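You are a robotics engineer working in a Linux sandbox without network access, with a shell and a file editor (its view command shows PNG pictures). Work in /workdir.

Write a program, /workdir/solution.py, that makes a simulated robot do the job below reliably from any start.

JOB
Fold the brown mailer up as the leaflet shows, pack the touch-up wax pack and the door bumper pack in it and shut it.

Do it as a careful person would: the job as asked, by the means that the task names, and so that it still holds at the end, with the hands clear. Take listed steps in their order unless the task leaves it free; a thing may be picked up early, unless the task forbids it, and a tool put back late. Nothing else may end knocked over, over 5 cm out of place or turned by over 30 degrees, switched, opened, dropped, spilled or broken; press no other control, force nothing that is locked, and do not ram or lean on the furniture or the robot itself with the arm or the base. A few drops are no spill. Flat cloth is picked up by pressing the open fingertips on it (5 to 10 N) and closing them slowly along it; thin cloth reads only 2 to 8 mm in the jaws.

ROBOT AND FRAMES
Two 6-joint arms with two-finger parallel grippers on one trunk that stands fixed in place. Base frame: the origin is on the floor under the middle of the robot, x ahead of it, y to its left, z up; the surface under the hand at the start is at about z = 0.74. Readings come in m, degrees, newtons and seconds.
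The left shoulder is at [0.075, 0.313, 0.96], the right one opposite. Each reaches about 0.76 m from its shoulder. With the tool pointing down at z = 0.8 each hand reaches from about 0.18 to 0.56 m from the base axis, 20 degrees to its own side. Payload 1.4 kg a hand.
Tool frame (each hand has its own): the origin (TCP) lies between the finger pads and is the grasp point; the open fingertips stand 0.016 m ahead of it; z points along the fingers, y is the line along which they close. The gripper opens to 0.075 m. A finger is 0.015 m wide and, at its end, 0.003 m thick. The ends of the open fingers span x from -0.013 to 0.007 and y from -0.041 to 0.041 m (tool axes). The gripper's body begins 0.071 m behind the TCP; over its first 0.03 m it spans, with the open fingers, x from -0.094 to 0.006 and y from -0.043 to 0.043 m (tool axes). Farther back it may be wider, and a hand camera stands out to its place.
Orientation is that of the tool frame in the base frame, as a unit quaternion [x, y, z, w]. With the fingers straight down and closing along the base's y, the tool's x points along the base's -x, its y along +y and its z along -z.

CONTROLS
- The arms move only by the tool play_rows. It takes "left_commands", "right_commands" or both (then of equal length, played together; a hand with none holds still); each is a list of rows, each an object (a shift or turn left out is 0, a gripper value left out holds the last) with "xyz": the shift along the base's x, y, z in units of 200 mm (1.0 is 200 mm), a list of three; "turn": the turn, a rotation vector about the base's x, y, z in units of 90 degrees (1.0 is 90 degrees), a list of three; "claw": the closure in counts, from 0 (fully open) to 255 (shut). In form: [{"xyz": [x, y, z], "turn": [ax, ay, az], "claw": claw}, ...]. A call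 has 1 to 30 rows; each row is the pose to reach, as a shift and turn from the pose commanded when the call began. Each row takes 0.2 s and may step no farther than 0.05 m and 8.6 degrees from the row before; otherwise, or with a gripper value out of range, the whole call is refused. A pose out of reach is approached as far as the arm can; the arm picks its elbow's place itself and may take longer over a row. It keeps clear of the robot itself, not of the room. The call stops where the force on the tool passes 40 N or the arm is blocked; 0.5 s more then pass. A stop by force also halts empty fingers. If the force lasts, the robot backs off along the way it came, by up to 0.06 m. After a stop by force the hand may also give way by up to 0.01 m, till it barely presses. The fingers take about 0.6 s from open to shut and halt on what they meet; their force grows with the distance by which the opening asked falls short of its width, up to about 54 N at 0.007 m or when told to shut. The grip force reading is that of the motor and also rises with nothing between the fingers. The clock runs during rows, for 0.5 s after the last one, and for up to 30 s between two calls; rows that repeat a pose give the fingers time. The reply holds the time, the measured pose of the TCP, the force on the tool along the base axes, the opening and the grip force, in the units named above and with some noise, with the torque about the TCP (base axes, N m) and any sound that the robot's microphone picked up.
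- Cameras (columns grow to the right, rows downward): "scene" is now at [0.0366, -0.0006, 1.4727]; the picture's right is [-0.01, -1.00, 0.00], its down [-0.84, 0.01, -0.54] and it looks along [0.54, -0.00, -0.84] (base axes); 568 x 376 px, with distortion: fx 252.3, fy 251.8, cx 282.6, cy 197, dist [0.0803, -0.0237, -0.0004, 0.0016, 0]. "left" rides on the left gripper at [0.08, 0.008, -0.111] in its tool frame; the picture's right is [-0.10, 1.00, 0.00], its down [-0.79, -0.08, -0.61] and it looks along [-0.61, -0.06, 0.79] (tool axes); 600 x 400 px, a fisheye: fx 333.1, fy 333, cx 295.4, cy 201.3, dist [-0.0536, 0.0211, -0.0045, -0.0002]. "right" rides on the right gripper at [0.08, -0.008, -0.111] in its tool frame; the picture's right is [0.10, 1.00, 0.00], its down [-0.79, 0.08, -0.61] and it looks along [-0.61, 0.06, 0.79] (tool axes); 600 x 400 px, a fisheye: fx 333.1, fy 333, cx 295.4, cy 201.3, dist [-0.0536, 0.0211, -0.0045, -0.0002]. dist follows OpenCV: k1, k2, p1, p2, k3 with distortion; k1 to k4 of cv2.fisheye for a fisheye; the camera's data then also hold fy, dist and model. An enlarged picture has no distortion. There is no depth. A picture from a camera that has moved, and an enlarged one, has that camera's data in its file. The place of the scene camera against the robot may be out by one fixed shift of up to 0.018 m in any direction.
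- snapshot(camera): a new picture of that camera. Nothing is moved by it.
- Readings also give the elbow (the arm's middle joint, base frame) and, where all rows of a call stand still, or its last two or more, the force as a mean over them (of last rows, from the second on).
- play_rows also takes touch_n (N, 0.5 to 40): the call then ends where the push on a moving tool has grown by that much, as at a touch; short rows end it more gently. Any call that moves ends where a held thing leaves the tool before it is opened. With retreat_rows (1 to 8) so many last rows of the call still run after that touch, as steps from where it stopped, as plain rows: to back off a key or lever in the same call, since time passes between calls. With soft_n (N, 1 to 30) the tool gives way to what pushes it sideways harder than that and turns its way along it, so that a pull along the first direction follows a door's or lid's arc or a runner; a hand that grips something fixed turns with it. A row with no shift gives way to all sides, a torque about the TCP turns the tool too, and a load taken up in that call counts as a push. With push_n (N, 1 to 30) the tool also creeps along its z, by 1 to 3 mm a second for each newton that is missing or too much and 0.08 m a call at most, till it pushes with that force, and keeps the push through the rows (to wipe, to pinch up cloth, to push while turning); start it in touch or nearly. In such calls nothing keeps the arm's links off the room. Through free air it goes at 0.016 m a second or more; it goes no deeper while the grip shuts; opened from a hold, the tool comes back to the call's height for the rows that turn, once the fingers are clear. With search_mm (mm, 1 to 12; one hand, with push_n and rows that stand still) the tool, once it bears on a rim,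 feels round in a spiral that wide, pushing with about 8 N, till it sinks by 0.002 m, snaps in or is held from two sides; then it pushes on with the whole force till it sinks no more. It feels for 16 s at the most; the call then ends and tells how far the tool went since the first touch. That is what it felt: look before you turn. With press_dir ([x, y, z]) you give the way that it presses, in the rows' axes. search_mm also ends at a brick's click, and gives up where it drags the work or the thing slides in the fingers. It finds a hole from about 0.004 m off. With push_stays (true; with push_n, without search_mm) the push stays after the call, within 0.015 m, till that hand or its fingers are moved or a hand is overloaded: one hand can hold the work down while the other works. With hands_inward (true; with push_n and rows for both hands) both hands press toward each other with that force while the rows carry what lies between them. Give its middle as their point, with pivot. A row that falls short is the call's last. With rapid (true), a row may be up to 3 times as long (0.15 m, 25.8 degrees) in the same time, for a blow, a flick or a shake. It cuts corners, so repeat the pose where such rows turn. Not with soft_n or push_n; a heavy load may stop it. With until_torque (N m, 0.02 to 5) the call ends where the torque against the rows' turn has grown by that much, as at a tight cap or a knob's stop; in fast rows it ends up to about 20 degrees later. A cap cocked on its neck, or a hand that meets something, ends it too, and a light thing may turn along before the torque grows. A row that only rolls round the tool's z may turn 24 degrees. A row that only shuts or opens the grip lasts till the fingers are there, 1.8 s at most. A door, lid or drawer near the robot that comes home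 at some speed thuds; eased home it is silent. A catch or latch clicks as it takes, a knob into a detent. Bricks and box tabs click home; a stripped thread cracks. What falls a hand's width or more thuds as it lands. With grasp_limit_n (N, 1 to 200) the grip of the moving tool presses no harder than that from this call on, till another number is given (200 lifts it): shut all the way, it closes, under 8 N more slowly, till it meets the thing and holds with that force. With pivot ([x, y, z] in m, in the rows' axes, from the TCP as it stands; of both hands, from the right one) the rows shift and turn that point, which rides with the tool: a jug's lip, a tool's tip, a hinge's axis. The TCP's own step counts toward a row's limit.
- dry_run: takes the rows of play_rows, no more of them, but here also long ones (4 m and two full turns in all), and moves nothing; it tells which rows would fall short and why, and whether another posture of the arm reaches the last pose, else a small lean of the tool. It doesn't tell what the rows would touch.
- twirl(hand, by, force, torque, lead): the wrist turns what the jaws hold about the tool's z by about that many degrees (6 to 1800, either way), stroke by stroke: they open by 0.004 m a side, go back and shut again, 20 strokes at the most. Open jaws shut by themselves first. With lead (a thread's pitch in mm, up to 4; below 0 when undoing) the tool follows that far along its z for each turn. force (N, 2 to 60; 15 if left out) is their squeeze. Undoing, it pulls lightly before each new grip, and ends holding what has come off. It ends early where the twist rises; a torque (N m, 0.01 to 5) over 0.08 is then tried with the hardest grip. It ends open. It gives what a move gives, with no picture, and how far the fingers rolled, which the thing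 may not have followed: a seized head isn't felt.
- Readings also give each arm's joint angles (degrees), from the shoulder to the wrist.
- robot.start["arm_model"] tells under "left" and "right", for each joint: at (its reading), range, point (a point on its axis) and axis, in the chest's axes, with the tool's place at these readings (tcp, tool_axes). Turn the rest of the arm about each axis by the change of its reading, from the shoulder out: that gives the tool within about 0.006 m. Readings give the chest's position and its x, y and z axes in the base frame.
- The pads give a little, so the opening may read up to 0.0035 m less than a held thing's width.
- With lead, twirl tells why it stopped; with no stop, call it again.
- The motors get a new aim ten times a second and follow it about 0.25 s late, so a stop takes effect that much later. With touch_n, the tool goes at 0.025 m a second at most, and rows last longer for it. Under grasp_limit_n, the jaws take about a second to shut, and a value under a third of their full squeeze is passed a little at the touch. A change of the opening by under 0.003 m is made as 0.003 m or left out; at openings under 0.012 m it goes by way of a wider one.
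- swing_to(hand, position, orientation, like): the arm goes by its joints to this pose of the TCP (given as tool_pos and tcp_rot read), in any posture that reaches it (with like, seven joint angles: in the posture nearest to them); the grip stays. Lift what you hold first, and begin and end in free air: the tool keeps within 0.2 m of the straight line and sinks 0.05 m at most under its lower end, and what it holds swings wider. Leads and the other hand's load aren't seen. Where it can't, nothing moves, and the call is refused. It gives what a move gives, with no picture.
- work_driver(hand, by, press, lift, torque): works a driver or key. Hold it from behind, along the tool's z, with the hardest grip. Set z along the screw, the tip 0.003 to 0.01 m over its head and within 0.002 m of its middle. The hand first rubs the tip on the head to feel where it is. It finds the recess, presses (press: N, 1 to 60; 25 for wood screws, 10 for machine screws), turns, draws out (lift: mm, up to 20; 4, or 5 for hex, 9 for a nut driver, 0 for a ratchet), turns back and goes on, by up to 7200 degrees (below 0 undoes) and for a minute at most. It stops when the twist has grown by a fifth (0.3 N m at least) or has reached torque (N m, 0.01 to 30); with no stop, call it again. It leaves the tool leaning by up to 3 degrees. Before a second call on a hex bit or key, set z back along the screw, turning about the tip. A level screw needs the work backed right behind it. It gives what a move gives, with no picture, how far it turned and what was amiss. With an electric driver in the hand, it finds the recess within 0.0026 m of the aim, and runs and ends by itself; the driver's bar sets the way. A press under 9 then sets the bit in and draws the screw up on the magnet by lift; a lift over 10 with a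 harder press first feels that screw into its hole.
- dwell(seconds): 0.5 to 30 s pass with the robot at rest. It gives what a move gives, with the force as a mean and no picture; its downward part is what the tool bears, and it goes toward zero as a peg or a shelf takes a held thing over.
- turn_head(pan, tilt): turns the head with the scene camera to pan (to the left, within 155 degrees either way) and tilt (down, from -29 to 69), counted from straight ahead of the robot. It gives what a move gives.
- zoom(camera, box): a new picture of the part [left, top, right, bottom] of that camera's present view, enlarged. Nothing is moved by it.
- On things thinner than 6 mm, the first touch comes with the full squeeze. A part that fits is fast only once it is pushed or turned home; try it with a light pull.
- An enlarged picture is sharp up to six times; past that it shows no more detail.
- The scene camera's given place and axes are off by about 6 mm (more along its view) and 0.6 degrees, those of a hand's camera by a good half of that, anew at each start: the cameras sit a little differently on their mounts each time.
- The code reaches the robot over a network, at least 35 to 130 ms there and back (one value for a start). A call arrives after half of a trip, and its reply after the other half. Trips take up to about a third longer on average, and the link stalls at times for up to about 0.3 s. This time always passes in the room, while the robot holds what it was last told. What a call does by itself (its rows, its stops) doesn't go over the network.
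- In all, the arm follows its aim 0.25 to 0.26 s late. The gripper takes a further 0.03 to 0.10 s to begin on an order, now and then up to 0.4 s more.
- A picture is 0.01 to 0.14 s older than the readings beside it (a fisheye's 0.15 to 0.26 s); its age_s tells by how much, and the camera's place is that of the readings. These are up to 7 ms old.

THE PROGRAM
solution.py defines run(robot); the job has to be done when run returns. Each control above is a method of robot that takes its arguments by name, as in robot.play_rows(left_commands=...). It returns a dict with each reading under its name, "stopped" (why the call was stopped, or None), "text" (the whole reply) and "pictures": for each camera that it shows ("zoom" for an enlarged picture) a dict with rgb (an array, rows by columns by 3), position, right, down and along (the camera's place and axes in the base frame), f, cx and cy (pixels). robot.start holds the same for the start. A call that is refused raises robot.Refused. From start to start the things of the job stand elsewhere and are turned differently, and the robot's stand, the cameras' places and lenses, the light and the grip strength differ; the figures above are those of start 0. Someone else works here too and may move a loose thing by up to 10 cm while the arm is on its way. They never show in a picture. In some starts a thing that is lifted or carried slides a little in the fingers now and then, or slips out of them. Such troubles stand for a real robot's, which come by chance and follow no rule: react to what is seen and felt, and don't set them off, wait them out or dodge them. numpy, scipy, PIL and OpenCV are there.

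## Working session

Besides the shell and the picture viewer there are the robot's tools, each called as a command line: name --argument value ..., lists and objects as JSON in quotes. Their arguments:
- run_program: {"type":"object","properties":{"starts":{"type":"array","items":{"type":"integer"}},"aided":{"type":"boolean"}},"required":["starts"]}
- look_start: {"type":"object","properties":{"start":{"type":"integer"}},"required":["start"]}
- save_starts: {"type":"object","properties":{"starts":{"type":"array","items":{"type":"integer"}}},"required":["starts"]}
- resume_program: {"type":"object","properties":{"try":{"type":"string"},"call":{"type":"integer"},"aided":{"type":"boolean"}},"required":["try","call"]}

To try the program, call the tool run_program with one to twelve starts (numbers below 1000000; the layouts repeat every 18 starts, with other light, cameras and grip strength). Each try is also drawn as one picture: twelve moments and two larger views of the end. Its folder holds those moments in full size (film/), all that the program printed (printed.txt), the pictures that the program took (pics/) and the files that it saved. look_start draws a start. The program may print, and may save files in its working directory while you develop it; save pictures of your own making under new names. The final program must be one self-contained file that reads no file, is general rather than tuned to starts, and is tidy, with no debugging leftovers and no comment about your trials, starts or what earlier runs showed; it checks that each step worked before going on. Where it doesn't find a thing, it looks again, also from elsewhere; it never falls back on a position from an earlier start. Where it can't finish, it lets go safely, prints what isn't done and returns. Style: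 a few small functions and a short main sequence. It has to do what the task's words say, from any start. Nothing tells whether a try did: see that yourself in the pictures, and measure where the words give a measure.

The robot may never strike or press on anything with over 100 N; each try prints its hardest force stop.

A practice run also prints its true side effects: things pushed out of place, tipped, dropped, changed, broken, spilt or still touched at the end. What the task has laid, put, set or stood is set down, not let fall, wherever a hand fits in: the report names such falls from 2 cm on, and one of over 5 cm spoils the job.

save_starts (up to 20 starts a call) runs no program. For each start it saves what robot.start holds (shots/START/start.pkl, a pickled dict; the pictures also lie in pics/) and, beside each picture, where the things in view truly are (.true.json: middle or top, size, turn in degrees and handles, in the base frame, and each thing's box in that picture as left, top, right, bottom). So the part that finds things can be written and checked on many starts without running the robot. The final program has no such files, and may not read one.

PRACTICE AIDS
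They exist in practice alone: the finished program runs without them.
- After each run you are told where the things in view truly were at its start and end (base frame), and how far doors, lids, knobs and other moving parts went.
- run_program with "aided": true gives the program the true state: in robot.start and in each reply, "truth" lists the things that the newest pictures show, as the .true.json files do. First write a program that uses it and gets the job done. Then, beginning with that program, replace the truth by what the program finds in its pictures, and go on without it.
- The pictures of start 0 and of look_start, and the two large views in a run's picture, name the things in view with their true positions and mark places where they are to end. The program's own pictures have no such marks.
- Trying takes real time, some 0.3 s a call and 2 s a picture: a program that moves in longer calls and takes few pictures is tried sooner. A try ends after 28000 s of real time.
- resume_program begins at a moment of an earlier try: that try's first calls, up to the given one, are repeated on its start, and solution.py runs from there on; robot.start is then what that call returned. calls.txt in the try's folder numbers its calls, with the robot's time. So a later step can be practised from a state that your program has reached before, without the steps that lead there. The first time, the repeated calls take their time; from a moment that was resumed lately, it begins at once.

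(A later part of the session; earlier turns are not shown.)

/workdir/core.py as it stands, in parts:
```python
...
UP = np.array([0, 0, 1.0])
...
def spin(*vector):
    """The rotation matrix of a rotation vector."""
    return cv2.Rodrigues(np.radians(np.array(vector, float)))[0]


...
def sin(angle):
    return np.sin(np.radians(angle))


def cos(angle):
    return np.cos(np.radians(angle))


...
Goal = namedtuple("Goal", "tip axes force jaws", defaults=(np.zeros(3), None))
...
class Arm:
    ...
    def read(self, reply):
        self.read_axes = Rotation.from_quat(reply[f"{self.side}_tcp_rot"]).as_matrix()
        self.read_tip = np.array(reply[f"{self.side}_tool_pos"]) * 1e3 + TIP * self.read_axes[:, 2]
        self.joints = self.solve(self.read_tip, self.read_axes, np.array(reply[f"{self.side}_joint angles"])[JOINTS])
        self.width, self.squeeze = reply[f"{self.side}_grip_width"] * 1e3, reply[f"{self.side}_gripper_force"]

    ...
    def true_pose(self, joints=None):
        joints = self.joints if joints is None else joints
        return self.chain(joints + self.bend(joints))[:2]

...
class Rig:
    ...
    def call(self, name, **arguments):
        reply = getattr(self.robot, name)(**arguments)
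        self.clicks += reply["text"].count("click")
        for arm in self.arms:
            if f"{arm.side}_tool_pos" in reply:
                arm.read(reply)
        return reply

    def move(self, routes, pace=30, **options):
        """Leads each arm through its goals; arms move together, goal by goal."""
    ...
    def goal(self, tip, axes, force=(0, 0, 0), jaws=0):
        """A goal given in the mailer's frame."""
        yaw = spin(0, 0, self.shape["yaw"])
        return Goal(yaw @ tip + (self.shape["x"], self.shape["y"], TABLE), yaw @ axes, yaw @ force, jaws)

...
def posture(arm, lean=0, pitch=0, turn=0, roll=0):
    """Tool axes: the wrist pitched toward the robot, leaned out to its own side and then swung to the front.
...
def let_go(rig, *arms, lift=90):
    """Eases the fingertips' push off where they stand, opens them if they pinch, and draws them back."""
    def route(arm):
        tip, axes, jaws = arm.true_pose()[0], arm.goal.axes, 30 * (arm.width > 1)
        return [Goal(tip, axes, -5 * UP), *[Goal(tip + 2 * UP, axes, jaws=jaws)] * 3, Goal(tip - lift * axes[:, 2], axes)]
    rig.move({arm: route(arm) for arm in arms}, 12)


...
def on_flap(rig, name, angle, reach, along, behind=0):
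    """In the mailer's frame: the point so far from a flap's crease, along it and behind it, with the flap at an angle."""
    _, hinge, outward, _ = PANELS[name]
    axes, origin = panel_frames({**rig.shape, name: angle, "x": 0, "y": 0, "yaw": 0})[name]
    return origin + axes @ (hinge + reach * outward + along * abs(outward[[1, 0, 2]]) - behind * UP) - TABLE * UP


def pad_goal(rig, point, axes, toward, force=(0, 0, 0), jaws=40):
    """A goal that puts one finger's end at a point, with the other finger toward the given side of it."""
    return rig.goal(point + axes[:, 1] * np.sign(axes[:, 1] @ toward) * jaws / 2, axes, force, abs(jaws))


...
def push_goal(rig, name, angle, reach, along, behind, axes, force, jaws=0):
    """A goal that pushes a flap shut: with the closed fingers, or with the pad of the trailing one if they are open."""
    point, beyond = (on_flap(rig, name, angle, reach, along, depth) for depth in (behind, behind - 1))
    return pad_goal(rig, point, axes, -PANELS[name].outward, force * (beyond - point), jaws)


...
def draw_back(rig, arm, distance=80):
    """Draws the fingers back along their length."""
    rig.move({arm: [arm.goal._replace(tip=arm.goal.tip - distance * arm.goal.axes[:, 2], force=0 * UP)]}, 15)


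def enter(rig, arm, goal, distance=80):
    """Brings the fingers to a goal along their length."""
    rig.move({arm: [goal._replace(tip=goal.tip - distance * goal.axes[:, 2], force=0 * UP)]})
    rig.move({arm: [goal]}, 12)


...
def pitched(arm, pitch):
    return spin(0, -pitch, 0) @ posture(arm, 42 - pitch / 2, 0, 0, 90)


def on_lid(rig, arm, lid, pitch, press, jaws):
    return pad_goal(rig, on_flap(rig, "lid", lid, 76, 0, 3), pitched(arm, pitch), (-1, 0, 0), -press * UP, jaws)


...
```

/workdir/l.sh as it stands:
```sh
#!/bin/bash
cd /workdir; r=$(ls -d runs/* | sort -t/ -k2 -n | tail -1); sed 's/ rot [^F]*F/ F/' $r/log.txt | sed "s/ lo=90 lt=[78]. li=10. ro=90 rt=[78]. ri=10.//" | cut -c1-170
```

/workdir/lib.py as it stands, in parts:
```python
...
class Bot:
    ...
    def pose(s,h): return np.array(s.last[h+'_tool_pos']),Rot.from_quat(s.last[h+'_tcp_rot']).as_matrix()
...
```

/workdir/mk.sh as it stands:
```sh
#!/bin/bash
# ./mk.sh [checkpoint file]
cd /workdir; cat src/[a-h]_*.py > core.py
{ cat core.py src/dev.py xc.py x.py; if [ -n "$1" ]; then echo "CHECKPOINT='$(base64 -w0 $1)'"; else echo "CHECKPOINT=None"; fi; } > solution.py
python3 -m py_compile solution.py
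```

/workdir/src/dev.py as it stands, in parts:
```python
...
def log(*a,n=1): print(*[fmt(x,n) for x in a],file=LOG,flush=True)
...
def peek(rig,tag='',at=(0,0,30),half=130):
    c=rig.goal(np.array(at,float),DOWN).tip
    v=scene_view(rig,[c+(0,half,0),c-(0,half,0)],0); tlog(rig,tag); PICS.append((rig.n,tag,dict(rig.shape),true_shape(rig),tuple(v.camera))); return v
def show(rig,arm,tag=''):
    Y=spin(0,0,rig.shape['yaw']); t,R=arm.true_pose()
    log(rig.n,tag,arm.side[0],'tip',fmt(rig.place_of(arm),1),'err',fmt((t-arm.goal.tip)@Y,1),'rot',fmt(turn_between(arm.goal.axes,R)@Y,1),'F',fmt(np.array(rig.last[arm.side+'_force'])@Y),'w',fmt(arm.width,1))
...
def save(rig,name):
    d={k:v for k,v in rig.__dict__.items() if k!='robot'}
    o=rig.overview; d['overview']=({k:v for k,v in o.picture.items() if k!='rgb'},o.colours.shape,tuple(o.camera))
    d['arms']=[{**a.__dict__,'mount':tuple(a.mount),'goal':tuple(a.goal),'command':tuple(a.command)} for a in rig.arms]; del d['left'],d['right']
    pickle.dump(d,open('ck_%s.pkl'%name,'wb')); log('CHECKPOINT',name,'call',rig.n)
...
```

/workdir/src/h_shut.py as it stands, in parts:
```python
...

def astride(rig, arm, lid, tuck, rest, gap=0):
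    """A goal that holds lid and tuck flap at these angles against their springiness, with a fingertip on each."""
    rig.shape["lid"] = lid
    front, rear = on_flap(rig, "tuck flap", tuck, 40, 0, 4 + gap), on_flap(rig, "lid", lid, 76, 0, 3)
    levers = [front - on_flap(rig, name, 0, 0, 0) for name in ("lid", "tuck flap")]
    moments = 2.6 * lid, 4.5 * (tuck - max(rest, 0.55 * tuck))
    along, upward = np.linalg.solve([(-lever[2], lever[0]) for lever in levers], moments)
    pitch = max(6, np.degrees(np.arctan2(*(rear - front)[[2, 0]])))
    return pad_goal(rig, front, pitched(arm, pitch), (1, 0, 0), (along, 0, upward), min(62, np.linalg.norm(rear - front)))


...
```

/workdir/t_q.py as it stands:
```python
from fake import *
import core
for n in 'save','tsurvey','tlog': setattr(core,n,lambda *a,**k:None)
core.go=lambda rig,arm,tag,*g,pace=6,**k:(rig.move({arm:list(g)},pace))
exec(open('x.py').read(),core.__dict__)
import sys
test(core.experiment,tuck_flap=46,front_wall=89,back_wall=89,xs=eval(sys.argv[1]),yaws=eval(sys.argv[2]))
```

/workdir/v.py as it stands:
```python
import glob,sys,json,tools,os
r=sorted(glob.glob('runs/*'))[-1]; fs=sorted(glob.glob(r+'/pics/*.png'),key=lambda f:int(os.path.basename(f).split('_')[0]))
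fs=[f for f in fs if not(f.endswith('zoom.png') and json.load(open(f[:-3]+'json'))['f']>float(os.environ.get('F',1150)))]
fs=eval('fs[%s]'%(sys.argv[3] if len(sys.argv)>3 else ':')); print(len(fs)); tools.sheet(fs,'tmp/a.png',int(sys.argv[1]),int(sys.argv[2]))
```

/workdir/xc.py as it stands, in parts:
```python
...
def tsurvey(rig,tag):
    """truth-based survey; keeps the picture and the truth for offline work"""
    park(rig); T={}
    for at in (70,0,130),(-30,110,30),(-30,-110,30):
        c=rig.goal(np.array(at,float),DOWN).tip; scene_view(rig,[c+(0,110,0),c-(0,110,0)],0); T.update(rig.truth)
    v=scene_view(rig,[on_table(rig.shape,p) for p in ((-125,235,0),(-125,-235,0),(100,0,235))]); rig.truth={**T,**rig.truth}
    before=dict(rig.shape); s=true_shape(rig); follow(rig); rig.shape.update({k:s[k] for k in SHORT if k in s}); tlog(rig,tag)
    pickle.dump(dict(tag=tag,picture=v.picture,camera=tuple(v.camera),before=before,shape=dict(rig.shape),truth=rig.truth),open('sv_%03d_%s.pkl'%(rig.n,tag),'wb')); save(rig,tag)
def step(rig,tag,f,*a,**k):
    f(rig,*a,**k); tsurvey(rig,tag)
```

View /workdir/tmp/a.png

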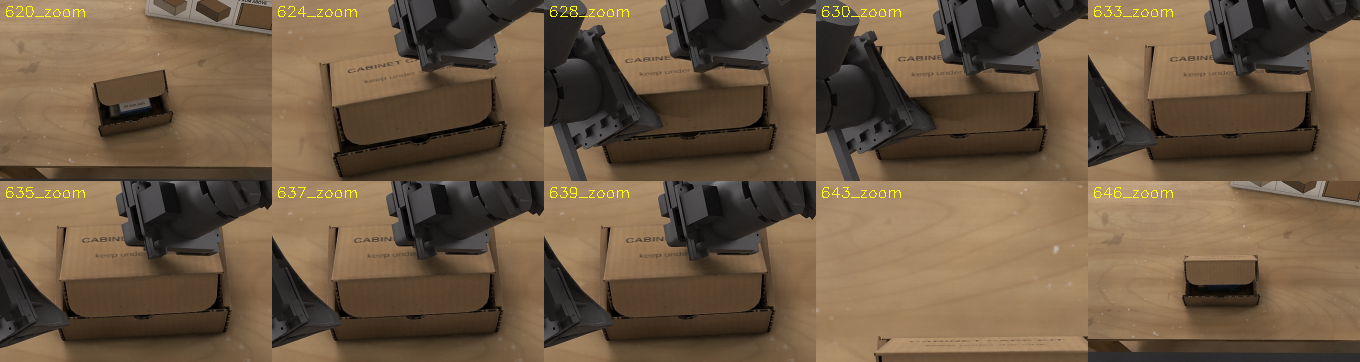

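```bash
cd /workdir; cat > x.py <<'E'
def corner(rig,arm,lid,tuck,force,gap=0):
    rig.shape["lid"] = lid
    front, rear = on_flap(rig, "tuck flap", tuck, 32, 0, 3 + gap), on_flap(rig, "lid", lid, 76, 0, 3+gap)
    pitch = max(6, 0.7*np.degrees(np.arctan2(*(rear - front)[[2, 0]])))
    return rig.goal((front+rear)/2, pitched(arm, pitch), force, np.linalg.norm(rear - front))
def experiment(rig):
    left,right=rig.arms
    ax=pitched(right,8)
    def lid(L,f): return push_goal(rig,'lid',L,80,0,4,ax,f)
    enter(rig,right,rig.goal(on_flap(rig,'lid',25,80,0,22),ax),60)
    rig.move({right:[lid(30,0),lid(45,1.5),on_lid(rig,right,48,8,1.5,66)]},8); show(rig,right); peek(rig,'',(0,0,60),150)
    for L,T in (50,104),(52,118),(60,118),(68,115):
        f=np.array([1.,0,-1.])+1.5*np.array([-cos(L),0,-sin(L)])
        rig.move({right:[corner(rig,right,L,T,f)]},6); show(rig,right,str((L,T))); peek(rig,'',(0,0,60),150)
    save(rig,'in')
    for L in (70,80,88,92):
        rig.move({right:[on_lid(rig,right,L,8,2.5 if L<90 else 6,66)]},8); show(rig,right,str(L)); peek(rig,'',(0,0,60),150)
    rig.call('dwell',seconds=8); save(rig,'down')
    rig.move({right:[right.goal._replace(tip=right.true_pose()[0]+100*UP,force=0*UP)]},10); tsurvey(rig,'up')
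E
./mk.sh runs/072_start11/ck_flat.pkl; python3 t_q.py 360, 11,
```

```text
experiment () 360 11 ok
```

resume_program --try "072_start11" --call 540 --aided true

```text
start 11: the program ran to its end; ended at 1043 s after 27 calls; force stops 0; side effects: none; picture: runs/075_start11/film.png
truly, at the start (base frame, m): brown mailer middle [0.404, -0.057, 0.741], turned -54.0 degrees; touch-up wax pack middle [0.473, 0.249, 0.749], turned 162.0 degrees; brown mailer inside top [0.407, -0.055, 0.743], turned -54.0 degrees; door bumper pack middle [0.513, -0.408, 0.749], turned 157.0 degrees; black bar pull middle [0.531, 0.65, 0.825], turned -95.0 degrees; cabinet hinge carton middle [0.37, 0.73, 0.832], turned 180.0 degrees; brown mailer right front ear middle [0.402, -0.201, 0.741], turned to -0.0 degrees (shut 90.0, open 0.0); brown mailer left lid wing middle [0.482, 0.131, 0.741], turned to 0.0 degrees (shut 90.0, open 0.0); brown mailer left inner wall middle [0.289, 0.099, 0.741], turned to 0.0 degrees (shut 90.0, open 0.0)
truly, at the end (base frame, m): brown mailer middle [0.249, -0.025, 0.741], turned -87.0 degrees; touch-up wax pack middle [0.263, -0.018, 0.752], turned 91.0 degrees; brown mailer inside top [0.253, -0.025, 0.743], turned -87.0 degrees; door bumper pack middle [0.268, -0.03, 0.77], turned -86.0 degrees; brown mailer right lid wing middle [0.257, -0.108, 0.836], turned to 88.0 degrees (shut 90.0, open 0.0); brown mailer right wall top middle [0.254, -0.115, 0.805], turned to 76.5 degrees (shut 90.0, open 0.0); cabinet hinge carton middle [0.37, 0.73, 0.832], turned 180.0 degrees; brown mailer right outer wall middle [0.254, -0.118, 0.773], turned to 89.7 degrees (shut 90.0, open 0.0); brown mailer right inner wall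 middle [0.254, -0.111, 0.775], turned to 102.7 degrees (shut 90.0, open 0.0); black bar pull middle [0.531, 0.65, 0.825], turned -95.0 degrees; brown mailer left lid wing middle [0.248, 0.057, 0.836], turned to 91.0 degrees (shut 90.0, open 0.0); brown mailer left wall top middle [0.244, 0.065, 0.805], turned to 79.7 degrees (shut 90.0, open 0.0); brown mailer tuck flap middle [0.222, -0.027, 0.872], turned to 103.1 degrees (shut 90.0, open 0.0); brown mailer lid middle [0.272, -0.024, 0.849], turned to 34.6 degrees (shut 90.0, open 0.0); brown mailer left outer wall middle [0.244, 0.068, 0.773], turned to 89.6 degrees (shut 90.0, open 0.0); brown mailer left inner wall middle [0.244, 0.061, 0.775], turned to 99.5 degrees (shut 90.0, open 0.0)
truly, parts that move: brown mailer right front ear turns from 90 (shut) to 0 (open) degrees: -0 at the start, -0 to 89.5 on the way, 89.5 at the end; brown mailer left lid wing turns from 90 (shut) to 0 (open) degrees: 0 at the start, 0 to 91.1 on the way, 91 at the end; brown mailer left inner wall turns from 90 (shut) to 0 (open) degrees: 0 at the start, 0 to 99.5 on the way, 99.5 at the end; brown mailer right lid wing turns from 90 (shut) to 0 (open) degrees: 87.9 at the start, 87.9 to 88.4 on the way, 88 at the end; brown mailer left wall top turns from 90 (shut) to 0 (open) degrees: 79.7 at the start, 79.7 to 79.7 on the way, 79.7 at the end; brown mailer right wall top turns from 90 (shut) to 0 (open) degrees: 76.5 at the start, 76.5 to 76.5 on the way, 76.5 at the end; brown mailer left outer wall turns from 90 (shut) to 0 (open) degrees: 89.6 at the start, 89.6 to 89.7 on the way, 89.6 at the end; brown mailer right outer wall turns from 90 (shut) to 0 (open) degrees: 89.7 at the start, 89.7 to 89.7 on the way, 89.7 at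 the end
```

```bash
cd /workdir; ./l.sh; F=1900 python3 v.py 5 272
```

```text
543  r tip -22.2 1.0 117.4 err 8.3 1.0 4.8 F 5 1 2 w 65.9
544  TRUE 320 -2 8  F=89 B=91 rfe=90 lt=80 li=100 ro=90 rt=76 ri=103 L=53 lw=91 rw=88 T=103
545 (50, 104) r tip -19.4 -1.2 111.6 err 2.4 -1.2 0.5 F -5 -2 3 w 44.6
546  TRUE 320 -2 8  F=89 B=91 L=48 lw=91 rw=88 T=103
547 (52, 118) r tip -16.6 -1.1 109.3 err 3.2 -1.1 2.5 F 3 1 2 w 38.8
548  TRUE 320 -2 8  F=89 B=91 rfe=90 lt=80 li=100 ro=90 rt=76 ri=103 L=46 lw=91 rw=88 T=103
549 (60, 118) r tip -14.2 -0.1 104.6 err 10.8 -0.1 8.8 F 4 1 1 w 38.8
550  TRUE 320 -2 8  F=89 B=91 L=50 lw=91 rw=88 T=103
551 (68, 115) r tip -12.6 2.1 98.2 err 16.8 2.1 14.0 F 4 1 5 w 38.8
552  TRUE 320 -2 8  F=89 B=91 L=56 lw=91 rw=88 T=103
CHECKPOINT in call 552
553 70 r tip -34.6 2.9 95.5 err 11.9 2.9 7.2 F -2 0 4 w 65.4
554  TRUE 280 -8 7  F=89 B=91 L=55 lw=91 rw=88 T=103
555 80 r tip -33.5 7.0 91.4 err 16.9 7.0 15.8 F 3 -1 9 w 65.4
556  TRUE 280 -8 7  F=89 B=91 L=59 lw=91 rw=88 T=103
557 88 r tip -30.7 8.9 89.2 err 21.3 8.9 24.0 F 1 -3 14 w 65.4
558  TRUE 280 -8 7  F=89 B=91 L=59 lw=91 rw=88 T=103
559 92 r tip -29.7 9.7 87.1 err 22.4 9.7 27.2 F -0 -5 18 w 65.2
560  TRUE 280 -8 7  F=89 B=91 L=59 lw=91 rw=88 T=103
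CHECKPOINT down call 561
567 up TRUE 249 -25 3  L=35 lw=91 rw=88 T=103
CHECKPOINT up call 567
12
```

View /workdir/tmp/a.png

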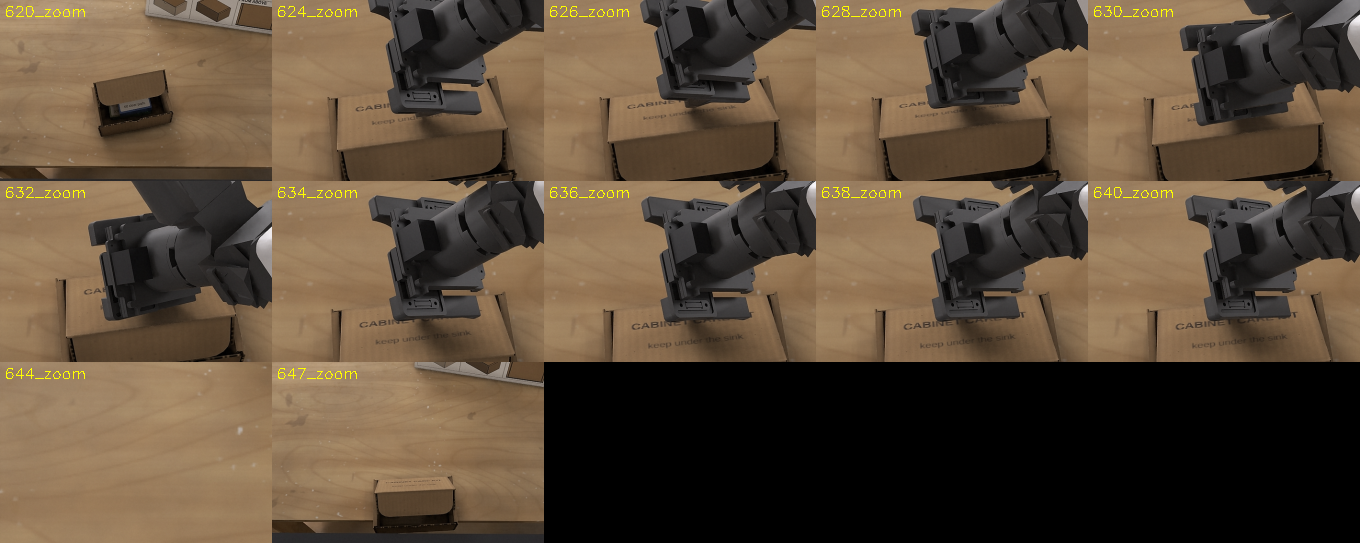

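```bash
cd /workdir; cat > x.py <<'E'
def corner(rig,arm,lid,tuck,force,gap=0):
    rig.shape["lid"] = lid
    front, rear = on_flap(rig, "tuck flap", tuck, 32, 0, 3 + gap), on_flap(rig, "lid", lid, 76, 0, 3+gap)
    pitch = max(6, 0.7*np.degrees(np.arctan2(*(rear - front)[[2, 0]])))
    return rig.goal((front+rear)/2, pitched(arm, pitch), force, np.linalg.norm(rear - front))
def experiment(rig):
    left,right=rig.arms
    backing = rig.goal((63, 2, 46), posture(left, 58, 0, -26, 10))
    rig.move({left: [backing._replace(tip=backing.tip + (-20, 150, 90))]})
    rig.move({left: [backing._replace(tip=backing.tip + (9, 0, 0)), backing]}, 12)
    enter(rig,right,corner(rig,right,24,104,(0,0,0),7),60); peek(rig,'',(0,0,60),150)
    for L,T in (26,108),(40,112),(52,118),(60,118),(68,115):
        f=(T-104)/12*np.array([sin(L),0,-cos(L)])+(L-24)/16*np.array([-cos(L),0,-sin(L)])
        rig.move({right:[corner(rig,right,L,T,f)]},6); show(rig,right,str((L,T))); peek(rig,'',(0,0,60),150)
    save(rig,'in')
    for L in (70,80,88,92):
        rig.move({right:[on_lid(rig,right,L,8,2.5 if L<90 else 6,66)]},8); show(rig,right,str(L)); peek(rig,'',(0,0,60),150)
    rig.call('dwell',seconds=8); save(rig,'down')
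    rig.move({right:[right.goal._replace(tip=right.true_pose()[0]+100*UP,force=0*UP)]},10); draw_back(rig,left); tsurvey(rig,'up')
E
./mk.sh runs/072_start11/ck_flat.pkl; python3 t_q.py 360, 11,
```

```text
experiment () 360 11 ok
```

resume_program --try "072_start11" --call 540 --aided true

```text
start 11: the program ran to its end; ended at 1050 s after 31 calls; force stops 0; side effects: none; picture: runs/076_start11/film.png
truly, at the start (base frame, m): brown mailer middle [0.404, -0.057, 0.741], turned -54.0 degrees; touch-up wax pack middle [0.473, 0.249, 0.749], turned 162.0 degrees; brown mailer inside top [0.407, -0.055, 0.743], turned -54.0 degrees; door bumper pack middle [0.513, -0.408, 0.749], turned 157.0 degrees; black bar pull middle [0.531, 0.65, 0.825], turned -95.0 degrees; cabinet hinge carton middle [0.37, 0.73, 0.832], turned 180.0 degrees; brown mailer right front ear middle [0.402, -0.201, 0.741], turned to -0.0 degrees (shut 90.0, open 0.0); brown mailer left lid wing middle [0.482, 0.131, 0.741], turned to 0.0 degrees (shut 90.0, open 0.0); brown mailer left inner wall middle [0.289, 0.099, 0.741], turned to 0.0 degrees (shut 90.0, open 0.0)
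truly, at the end (base frame, m): brown mailer middle [0.356, -0.002, 0.741], turned -78.0 degrees; touch-up wax pack middle [0.359, 0.006, 0.752], turned 99.0 degrees; brown mailer inside top [0.36, -0.001, 0.743], turned -78.0 degrees; door bumper pack middle [0.365, -0.007, 0.77], turned -78.0 degrees; cabinet hinge carton middle [0.37, 0.73, 0.832], turned 180.0 degrees; brown mailer right wall top middle [0.374, -0.09, 0.805], turned to 76.5 degrees (shut 90.0, open 0.0); black bar pull middle [0.531, 0.65, 0.825], turned -95.0 degrees; brown mailer right lid wing middle [0.368, -0.084, 0.805], turned to 88.5 degrees (shut 90.0, open 0.0); brown mailer right outer wall middle [0.375, -0.093, 0.773], turned to 89.7 degrees (shut 90.0, open 0.0); brown mailer right inner wall middle [0.373, -0.086, 0.775], turned to 102.7 degrees (shut 90.0, open 0.0); brown mailer left wall top middle [0.338, 0.087, 0.805], turned to 79.7 degrees (shut 90.0, open 0.0); brown mailer left lid wing middle [0.335, 0.077, 0.805], turned to 91.0 degrees (shut 90.0, open 0.0); brown mailer left outer wall middle [0.337, 0.09, 0.773], turned to 89.6 degrees (shut 90.0, open 0.0); brown mailer left inner wall middle [0.338, 0.083, 0.775], turned to 99.5 degrees (shut 90.0, open 0.0); brown mailer tuck flap middle [0.307, -0.012, 0.82], turned to 104.7 degrees (shut 90.0, open 0.0); brown mailer lid middle [0.36, -0.001, 0.826], turned to 65.7 degrees (shut 90.0, open 0.0)
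truly, parts that move: brown mailer right front ear turns from 90 (shut) to 0 (open) degrees: -0 at the start, -0 to 89.5 on the way, 89.5 at the end; brown mailer left lid wing turns from 90 (shut) to 0 (open) degrees: 0 at the start, 0 to 91.1 on the way, 91 at the end; brown mailer left inner wall turns from 90 (shut) to 0 (open) degrees: 0 at the start, 0 to 99.5 on the way, 99.5 at the end; brown mailer right lid wing turns from 90 (shut) to 0 (open) degrees: 87.9 at the start, 87.9 to 89.1 on the way, 88.5 at the end; brown mailer left wall top turns from 90 (shut) to 0 (open) degrees: 79.7 at the start, 79.7 to 79.7 on the way, 79.7 at the end; brown mailer right wall top turns from 90 (shut) to 0 (open) degrees: 76.5 at the start, 76.5 to 76.5 on the way, 76.5 at the end; brown mailer left outer wall turns from 90 (shut) to 0 (open) degrees: 89.6 at the start, 89.6 to 89.7 on the way, 89.6 at the end; brown mailer right outer wall turns from 90 (shut) to 0 (open) degrees: 89.7 at the start, 89.7 to 89.7 on the way, 89.7 at the end
```

```bash
cd /workdir; ./l.sh; F=1900 python3 v.py 5 272
```

```text
545  TRUE 372 9 13  F=89 B=91 lfe=90 lo=90 lt=80 li=100 rt=76 ri=103 L=24 lw=91 rw=88 T=108
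546 (26, 108) r tip 2.3 -1.5 137.9 err -2.5 -1.5 -0.1 F 5 -0 3 w 43.1
547  TRUE 372 9 13  F=89 B=91 lfe=90 lo=90 lt=80 li=100 rt=76 ri=103 L=24 lw=91 rw=88 T=119
548 (40, 112) r tip -8.7 -1.0 124.6 err 2.0 -1.0 2.0 F 5 1 1 w 40.3
549  TRUE 371 8 13  F=89 B=91 lfe=90 lo=90 lt=80 li=100 rt=76 ri=103 L=35 lw=91 rw=88 T=123
550 (52, 118) r tip -17.3 -1.4 110.2 err 2.4 -1.4 3.4 F 5 2 2 w 37.4
551  TRUE 370 8 13  F=89 B=91 rfe=90 lo=90 lt=80 li=100 rt=76 ri=103 L=46 lw=91 rw=88 T=130
552 (60, 118) r tip -22.2 -0.7 100.7 err 2.7 -0.7 4.9 F 3 2 4 w 37.4
553  TRUE 370 8 13  F=89 B=91 rfe=90 lo=90 lt=80 li=100 rt=76 ri=103 L=54 lw=91 rw=88 T=131
554 (68, 115) r tip -28.7 -0.5 86.4 err 0.7 -0.5 2.3 F 1 -1 4 w 40.7
555  TRUE 370 8 13  F=89 B=91 L=66 lw=91 rw=88 T=126
CHECKPOINT in call 555
556 70 r tip -36.6 -2.1 90.3 err 9.8 -2.1 2.0 F -3 -1 2 w 65.7
557  TRUE 366 7 12  F=89 B=91 rfe=90 lo=90 lt=80 li=100 rt=76 ri=103 L=62 lw=91 rw=88 T=105
558 80 r tip -39.3 0.5 80.0 err 11.1 0.5 4.3 F 4 1 4 w 65.7
559  TRUE 366 6 12  F=89 B=91 rfe=90 lt=80 li=100 ro=90 rt=76 ri=103 L=72 lw=91 rw=89 T=103
560 88 r tip -41.6 0.4 69.6 err 10.4 0.4 4.5 F -1 -1 6 w 65.5
561  TRUE 366 6 12  F=89 B=91 rfe=90 lt=80 li=100 ro=90 rt=76 ri=103 L=84 lw=91 rw=89 T=103
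562 92 r tip -45.8 -1.0 61.9 err 6.4 -1.0 2.1 F -1 -2 10 w 65.5
563  TRUE 363 5 12  F=89 B=91 rfe=90 lt=80 li=100 ro=90 rt=76 ri=103 L=92 lw=91 rw=89 T=103
CHECKPOINT down call 564
571 up TRUE 356 -2 12  F=89 lfe=90 rfe=90 L=66 lw=91 rw=88 T=105
CHECKPOINT up call 571
13
```

View /workdir/tmp/a.png

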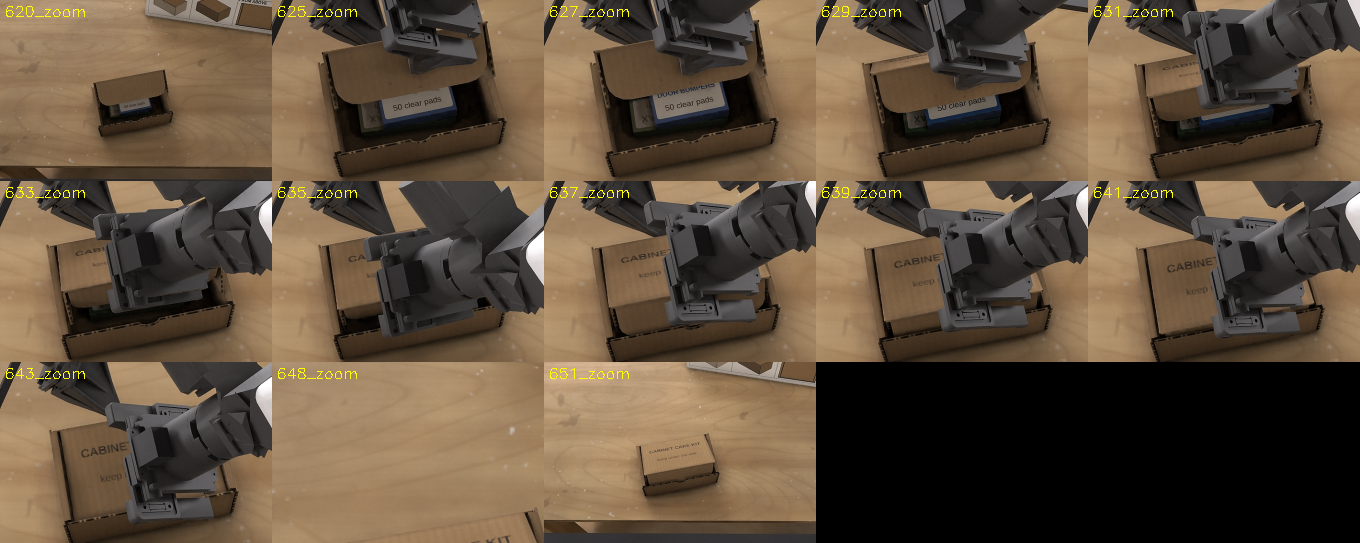

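```bash
cd /workdir
python3 - <<'E'
s=open('src/h_shut.py').read()
i=s.index('def astride')
s=s[:i]+'''def astride(rig, arm, lid, tuck, along=0, across=0, gap=0):
    """A goal with a fingertip on the tuck flap and one on the lid, pushing along the lid and across it."""
    rig.shape["lid"] = lid
    front, rear = on_flap(rig, "tuck flap", tuck, 37, 0, 2.5 + gap), on_flap(rig, "lid", lid, 74, 0, 2.5)
    pitch = max(6, np.degrees(np.arctan2(*(rear - front)[[2, 0]])) - 5)
    axes, force = spin(0, -pitch, 0) @ posture(arm, 42 - pitch / 2, 0, 0, 90), spin(0, -lid, 0) @ (-across, 0, -along)
    return pad_goal(rig, front + spin(0, -pitch, 0) @ (0, 0, 3.5), axes, (1, 0, 0), force, min(64, np.linalg.norm(rear - front)))


def tuck_in(rig):
    """Takes the corner of lid and tuck flap between the fingers and steers it in, while the other hand backs the box."""
    left, right = rig.arms
    lid, rest, lead = rig.shape.get("lid", 0), rig.shape["tuck flap"], np.zeros(3)
    backing = rig.goal((63, 2, 46), posture(left, 58, 0, -26, 10))
    rig.move({left: [backing._replace(tip=backing.tip + (-20, 150, 90))]})
    rig.move({left: [backing._replace(tip=backing.tip + (9, 0, 0)), backing]}, 12); show(rig, left, 'backing')
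    enter(rig, right, astride(rig, right, lid, rest, gap=6), 50); show(rig, right, 'over')
    bending = (max(lid, 20), rest + 3, 0.5, 0.4), (38, rest + 10, 1.2, 0.5), (46, rest + 22, 2.4, 0.2), (48, 92, 4.6, -0.2)
    for stages in bending, [(50, 106, 5, 0.4)], [(53, 114, 5, 1)], [(59, 115, 5, 1.2)], [(65, 114, 5, 1.4)], [(71, 111, 4.5, 1.6)]:
        route = [astride(rig, right, *stage) for stage in stages]
        rig.move({right: [goal._replace(tip=goal.tip + lead) for goal in route],
                  left: [backing._replace(force=-0.5 * goal.force * (1, 1, 0)) for goal in route]}, 12)
        lead = np.clip(lead + 0.7 * (route[-1].tip - right.true_pose()[0]), -15, 15)
        show(rig, right, str(stages[-1])); log('  lead', lead); peek(rig, '', (0, 0, 90), 190)
    save(rig, 'in')
    tip, axes = right.true_pose()[0], right.goal.axes
    clear = tip - 6 * axes[:, 1] * np.sign(axes[0, 1]) + 3 * UP
    rig.move({right: [Goal(clear, axes, jaws=right.width + 14), Goal(clear - 80 * axes[:, 2], axes)], left: [backing]}, 8)
    peek(rig, 'off', (0, 0, 90), 190)
    draw_back(rig, left)


def press_lid(rig):
    arm = rig.right
    route = [push_goal(rig, "lid", angle, 80, 0, 4, posture(arm, 20, 8), force) for angle, force in ((60, 0), (75, 3), (92, 7))]
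    enter(rig, arm, route[0])
    rig.move({arm: route[1:]}, 6); show(rig, arm, 'down'); peek(rig, 'down', (0, 0, 90), 190)
    rig.call("dwell", seconds=8); peek(rig, 'dwelt', (0, 0, 90), 190)
    let_go(rig, arm)
'''
open('src/h_shut.py','w').write(s)
E
cat > x.py <<'E'
def experiment(rig):
    step(rig,'tucked',tuck_in)
    step(rig,'shut',press_lid)
    rig.call('dwell',seconds=20); peek(rig,'end',(0,0,40),140)
E
./mk.sh runs/070_start11/ck_carry.pkl; sed -i "s/^import sys/core.step=lambda rig,tag,f,*a,**k:(f(rig,*a,**k),park(rig))\nimport sys/" t_q.py; python3 t_q.py 375,390 11,15
```

```text
experiment () 375 11 ok
experiment () 375 15 ok
experiment () 390 11 tuck_in:1168 l j4 -2
experiment () 390 15 ok
```

resume_program --try "070_start11" --call 513 --aided true

```text
start 11: the program ran to its end; ended at 1037 s after 38 calls; force stops 0; side effects: none; picture: runs/077_start11/film.png
truly, at the start (base frame, m): brown mailer middle [0.404, -0.057, 0.741], turned -54.0 degrees; touch-up wax pack middle [0.473, 0.249, 0.749], turned 162.0 degrees; brown mailer inside top [0.407, -0.055, 0.743], turned -54.0 degrees; door bumper pack middle [0.513, -0.408, 0.749], turned 157.0 degrees; black bar pull middle [0.531, 0.65, 0.825], turned -95.0 degrees; cabinet hinge carton middle [0.37, 0.73, 0.832], turned 180.0 degrees; brown mailer right front ear middle [0.402, -0.201, 0.741], turned to -0.0 degrees (shut 90.0, open 0.0); brown mailer left lid wing middle [0.482, 0.131, 0.741], turned to 0.0 degrees (shut 90.0, open 0.0); brown mailer left inner wall middle [0.289, 0.099, 0.741], turned to 0.0 degrees (shut 90.0, open 0.0)
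truly, at the end (base frame, m): brown mailer middle [0.424, 0.035, 0.741], turned -74.0 degrees; touch-up wax pack middle [0.422, 0.04, 0.752], turned 103.0 degrees; door bumper pack middle [0.429, 0.029, 0.77], turned -73.0 degrees; cabinet hinge carton middle [0.37, 0.73, 0.832], turned 180.0 degrees; black bar pull middle [0.531, 0.65, 0.825], turned -95.0 degrees; brown mailer left wall top middle [0.399, 0.122, 0.805], turned to 79.7 degrees (shut 90.0, open 0.0); brown mailer left lid wing middle [0.398, 0.113, 0.817], turned to 91.1 degrees (shut 90.0, open 0.0); brown mailer left outer wall middle [0.398, 0.125, 0.773], turned to 89.7 degrees (shut 90.0, open 0.0); brown mailer left inner wall middle [0.4, 0.118, 0.775], turned to 99.5 degrees (shut 90.0, open 0.0); brown mailer right lid wing middle [0.444, -0.045, 0.817], turned to 88.2 degrees (shut 90.0, open 0.0); brown mailer right wall top middle [0.45, -0.051, 0.805], turned to 76.5 degrees (shut 90.0, open 0.0); brown mailer right outer wall middle [0.451, -0.054, 0.773], turned to 89.7 degrees (shut 90.0, open 0.0); brown mailer tuck flap middle [0.366, 0.018, 0.857], turned to 55.6 degrees (shut 90.0, open 0.0); brown mailer right inner wall middle [0.449, -0.048, 0.775], turned to 102.7 degrees (shut 90.0, open 0.0); brown mailer lid middle [0.434, 0.038, 0.836], turned to 54.1 degrees (shut 90.0, open 0.0)
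truly, parts that move: brown mailer right front ear turns from 90 (shut) to 0 (open) degrees: -0 at the start, -0 to 89.5 on the way, 89.5 at the end; brown mailer left lid wing turns from 90 (shut) to 0 (open) degrees: 0 at the start, 0 to 91.1 on the way, 91.1 at the end; brown mailer left inner wall turns from 90 (shut) to 0 (open) degrees: 0 at the start, 0 to 99.5 on the way, 99.5 at the end; brown mailer left wall top turns from 90 (shut) to 0 (open) degrees: 79.7 at the start, 79.7 to 79.7 on the way, 79.7 at the end; brown mailer left outer wall turns from 90 (shut) to 0 (open) degrees: 89.6 at the start, 89.6 to 89.7 on the way, 89.7 at the end; brown mailer right wall top turns from 90 (shut) to 0 (open) degrees: 76.5 at the start, 76.5 to 76.5 on the way, 76.5 at the end; brown mailer right lid wing turns from 90 (shut) to 0 (open) degrees: 87.9 at the start, 87.9 to 89 on the way, 88.2 at the end; brown mailer right outer wall turns from 90 (shut) to 0 (open) degrees: 89.7 at the start, 89.7 to 89.7 on the way, 89.7 at the end
```

```bash
cd /workdir; ./l.sh; F=1400 python3 v.py 5 272
```

```text
515 backing l tip 62.4 4.3 41.2 err -0.6 2.3 -4.8 F 10 -3 -4 w 0.0
517 over r tip 67.7 -1.7 203.7 err 0.4 -1.7 -8.3 F -5 -2 -2 w 63.6
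518 (48, 92, 4.6, -0.2) r tip -20.4 -5.0 116.5 err 3.6 -5.0 -0.3 F 1 2 4 w 54.1
  lead -3.3 2.8 0.2
519  TRUE 402 21 16  F=89 B=91 lfe=90 lo=90 lt=80 li=100 rt=76 ri=103 L=45 lw=91 rw=88 T=99
520 (50, 106, 5, 0.4) r tip -20.8 -2.9 109.7 err 3.3 -6.4 0.5 F 1 0 4 w 46.7
  lead -4.3 4.6 -0.3
521  TRUE 402 21 16  F=89 B=91 L=48 lw=91 rw=88 T=111
522 (53, 114, 5, 1) r tip -20.8 -3.4 101.5 err 3.8 -8.9 -2.2 F 4 2 1 w 42.2
  lead -5.4 6.8 1.5
523  TRUE 401 21 16  F=89 B=91 L=54 lw=91 rw=88 T=122
524 (59, 115, 5, 1.2) r tip -24.5 -1.9 94.0 err 4.1 -9.8 -3.1 F 3 -0 2 w 42.2
  lead -6.1 8.0 2.6
525  TRUE 401 21 16  F=89 B=91 L=60 lw=91 rw=88 T=122
526 (65, 114, 5, 1.4) r tip -27.2 -1.9 86.7 err 5.0 -11.1 -2.8 F 2 1 1 w 42.2
  lead -7.1 9.1 2.8
527  TRUE 401 21 16  F=89 B=91 L=65 lw=91 rw=88 T=122
528 (71, 111, 4.5, 1.6) r tip -29.7 -1.2 80.2 err 6.0 -11.7 -0.5 F -1 -2 4 w 45.4
  lead -8.2 9.7 1.2
529  TRUE 401 21 16  F=89 B=91 L=69 lw=91 rw=89 T=118
CHECKPOINT in call 529
531 off TRUE 400 17 17  F=89 B=91 lfe=90 lo=90 lt=80 li=100 rt=76 ri=103 L=37 lw=91 rw=88 T=68
537 tucked TRUE 400 17 17  F=89 lfe=90 rfe=90 lw=91 rw=88 T=68
CHECKPOINT tucked call 537
540 down r tip -28.5 -3.1 68.0 err -5.0 -3.1 2.7 F 4 1 13 w 0.2
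541 down TRUE 424 35 16  F=91 B=91 L=87 lw=91 rw=89 T=43
543 dwelt TRUE 424 35 16  F=91 B=91 L=87 lw=91 rw=89 T=39
549 shut TRUE 424 35 16  F=91 lfe=90 rfe=90 L=54 lw=91 rw=88 T=56
CHECKPOINT shut call 549
551 end TRUE 424 35 16  L=54 lw=91 rw=88 T=56
12
```

View /workdir/tmp/a.png

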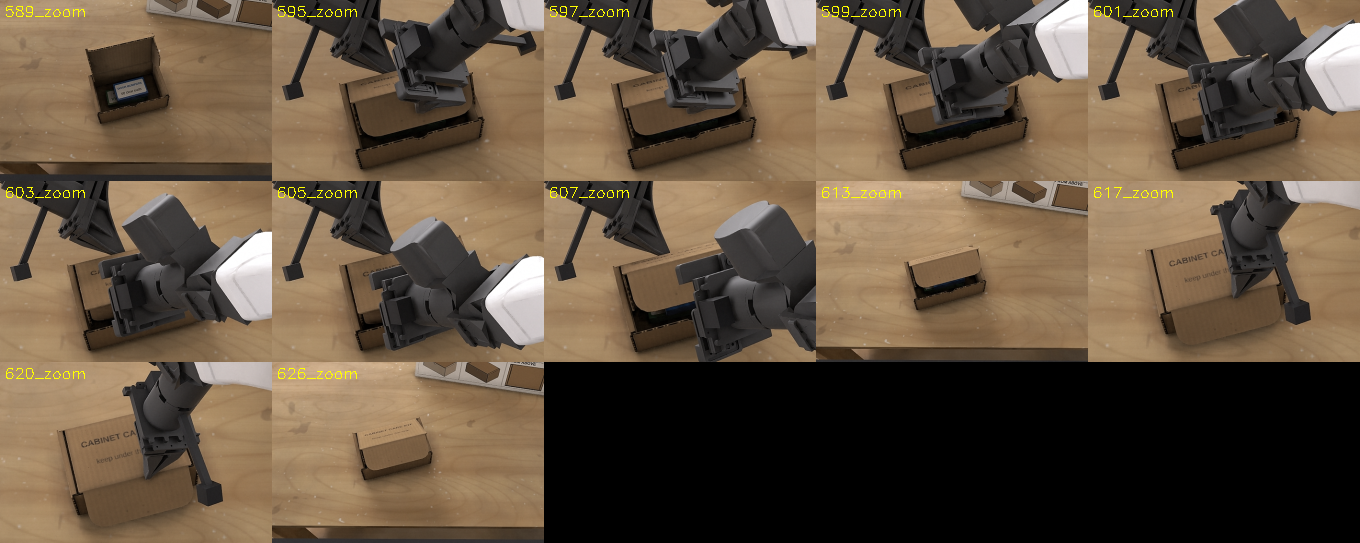

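```bash
cd /workdir; cat > x.py <<'E'
def on_lid(rig,arm,lid,pitch,jaws,along,across):
    axes=spin(0,-pitch,0)@posture(arm,42-pitch/2,0,0,90)
    return pad_goal(rig,on_flap(rig,"lid",lid,74,0,2.5)+spin(0,-pitch,0)@(0,0,3.5),axes,(-1,0,0),spin(0,-lid,0)@(-across,0,-along),jaws)
def experiment(rig):
    left,right=rig.arms; lead=np.array([-6,3,0.])
    for st in (73,28,47,3,2.2),(76,14,54,0,3),(84,10,56,0,3),(92,10,56,0,7):
        g=on_lid(rig,right,*st)
        rig.move({right:[g._replace(tip=g.tip+lead)],left:[left.goal._replace(force=0*UP)]},8); show(rig,right,str(st)); peek(rig,'',(0,0,60),160)
        lead=lead/2
    rig.call('dwell',seconds=10); peek(rig,'',(0,0,60),160)
    tip=right.true_pose()[0]
    rig.move({right:[right.goal._replace(tip=tip+h*UP,force=0*UP) for h in (3,60)]},8); peek(rig,'off',(0,0,60),160)
    draw_back(rig,left); tsurvey(rig,'shut')
    rig.call('dwell',seconds=30); peek(rig,'end',(0,0,40),140)
E
./mk.sh runs/077_start11/ck_in.pkl
```

```text
(no output)
```

resume_program --try "077_start11" --call 529 --aided true

```text
start 11: the program ran to its end; ended at 1038 s after 20 calls; force stops 0; side effects: none; picture: runs/078_start11/film.png
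truly, at the start (base frame, m): brown mailer middle [0.404, -0.057, 0.741], turned -54.0 degrees; touch-up wax pack middle [0.473, 0.249, 0.749], turned 162.0 degrees; brown mailer inside top [0.407, -0.055, 0.743], turned -54.0 degrees; door bumper pack middle [0.513, -0.408, 0.749], turned 157.0 degrees; black bar pull middle [0.531, 0.65, 0.825], turned -95.0 degrees; cabinet hinge carton middle [0.37, 0.73, 0.832], turned 180.0 degrees; brown mailer right front ear middle [0.402, -0.201, 0.741], turned to -0.0 degrees (shut 90.0, open 0.0); brown mailer left lid wing middle [0.482, 0.131, 0.741], turned to 0.0 degrees (shut 90.0, open 0.0); brown mailer left inner wall middle [0.289, 0.099, 0.741], turned to 0.0 degrees (shut 90.0, open 0.0)
truly, at the end (base frame, m): brown mailer middle [0.398, 0.02, 0.741], turned -74.0 degrees; touch-up wax pack middle [0.398, 0.026, 0.752], turned 103.0 degrees; brown mailer inside top [0.402, 0.021, 0.743], turned -74.0 degrees; door bumper pack middle [0.405, 0.014, 0.77], turned -74.0 degrees; cabinet hinge carton middle [0.37, 0.73, 0.832], turned 180.0 degrees; black bar pull middle [0.531, 0.65, 0.825], turned -95.0 degrees; brown mailer left wall top middle [0.373, 0.106, 0.805], turned to 79.7 degrees (shut 90.0, open 0.0); brown mailer left outer wall middle [0.372, 0.11, 0.773], turned to 89.6 degrees (shut 90.0, open 0.0); brown mailer left front ear middle [0.343, 0.098, 0.772], turned to 89.5 degrees (shut 90.0, open 0.0); brown mailer left inner wall middle [0.374, 0.103, 0.775], turned to 99.5 degrees (shut 90.0, open 0.0); brown mailer left lid wing middle [0.377, 0.098, 0.779], turned to 91.1 degrees (shut 90.0, open 0.0); brown mailer right front ear middle [0.392, -0.076, 0.772], turned to 89.5 degrees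 (shut 90.0, open 0.0); brown mailer right wall top middle [0.423, -0.067, 0.805], turned to 76.5 degrees (shut 90.0, open 0.0); brown mailer right outer wall middle [0.424, -0.07, 0.773], turned to 89.7 degrees (shut 90.0, open 0.0); brown mailer right inner wall middle [0.422, -0.063, 0.775], turned to 102.7 degrees (shut 90.0, open 0.0); brown mailer right lid wing middle [0.422, -0.059, 0.779], turned to 89.1 degrees (shut 90.0, open 0.0)
truly, parts that move: brown mailer right front ear turns from 90 (shut) to 0 (open) degrees: -0 at the start, -0 to 89.5 on the way, 89.5 at the end; brown mailer left lid wing turns from 90 (shut) to 0 (open) degrees: 0 at the start, 0 to 91.1 on the way, 91.1 at the end; brown mailer left inner wall turns from 90 (shut) to 0 (open) degrees: 0 at the start, 0 to 99.5 on the way, 99.5 at the end; brown mailer left wall top turns from 90 (shut) to 0 (open) degrees: 79.7 at the start, 79.7 to 79.7 on the way, 79.7 at the end; brown mailer left outer wall turns from 90 (shut) to 0 (open) degrees: 89.6 at the start, 89.6 to 89.7 on the way, 89.6 at the end; brown mailer right wall top turns from 90 (shut) to 0 (open) degrees: 76.5 at the start, 76.5 to 76.5 on the way, 76.5 at the end; brown mailer right lid wing turns from 90 (shut) to 0 (open) degrees: 87.9 at the start, 87.9 to 89.1 on the way, 89.1 at the end; brown mailer right outer wall turns from 90 (shut) to 0 (open) degrees: 89.7 at the start, 89.7 to 89.7 on the way, 89.7 at the end
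```

```bash
cd /workdir; ./l.sh; F=2000 python3 v.py 4 340
```

```text
530 (73, 28, 47, 3, 2.2) r tip -30.1 -2.5 83.1 err 10.8 -6.9 2.9 F 3 2 -2 w 45.8
531  TRUE 401 21 16  F=89 B=91 L=68 lw=91 rw=89 T=115
532 (76, 14, 54, 0, 3) r tip -41.7 -0.6 81.1 err 2.5 -2.8 -0.2 F -2 -1 2 w 52.2
533  TRUE 398 20 16  F=89 B=91 rfe=90 lo=90 lt=80 li=100 rt=76 ri=103 L=73 lw=91 rw=89 T=102
534 (84, 10, 56, 0, 3) r tip -44.2 -1.9 71.5 err 2.0 -3.0 -1.4 F -3 -1 3 w 55.5
535  TRUE 398 20 16  F=89 B=91 rfe=90 lt=80 li=100 ro=90 rt=76 ri=103 L=83 lw=91 rw=89 T=96
536 (92, 10, 56, 0, 7) r tip -46.6 -2.7 61.1 err -0.3 -3.3 -1.5 F -2 -1 10 w 55.5
537  TRUE 398 20 16  F=89 B=91 rfe=90 lt=80 li=100 ro=90 rt=76 ri=103 L=91 lw=91 rw=89 T=88
539  TRUE 398 20 16  F=89 B=91 rfe=90 lt=80 li=100 ro=90 rt=76 ri=103 L=91 lw=91 rw=89 T=88
541 off TRUE 398 20 16  F=89 B=91 rfe=90 lo=90 lt=80 li=100 rt=76 ri=103 L=91 lw=91 rw=89 T=88
547 shut TRUE 398 20 16  F=89 lfe=90 rfe=90 lw=91 rw=89
CHECKPOINT shut call 547
549 end TRUE 398 20 16  F=89 lfe=90 rfe=90 lw=91 rw=89
11
```

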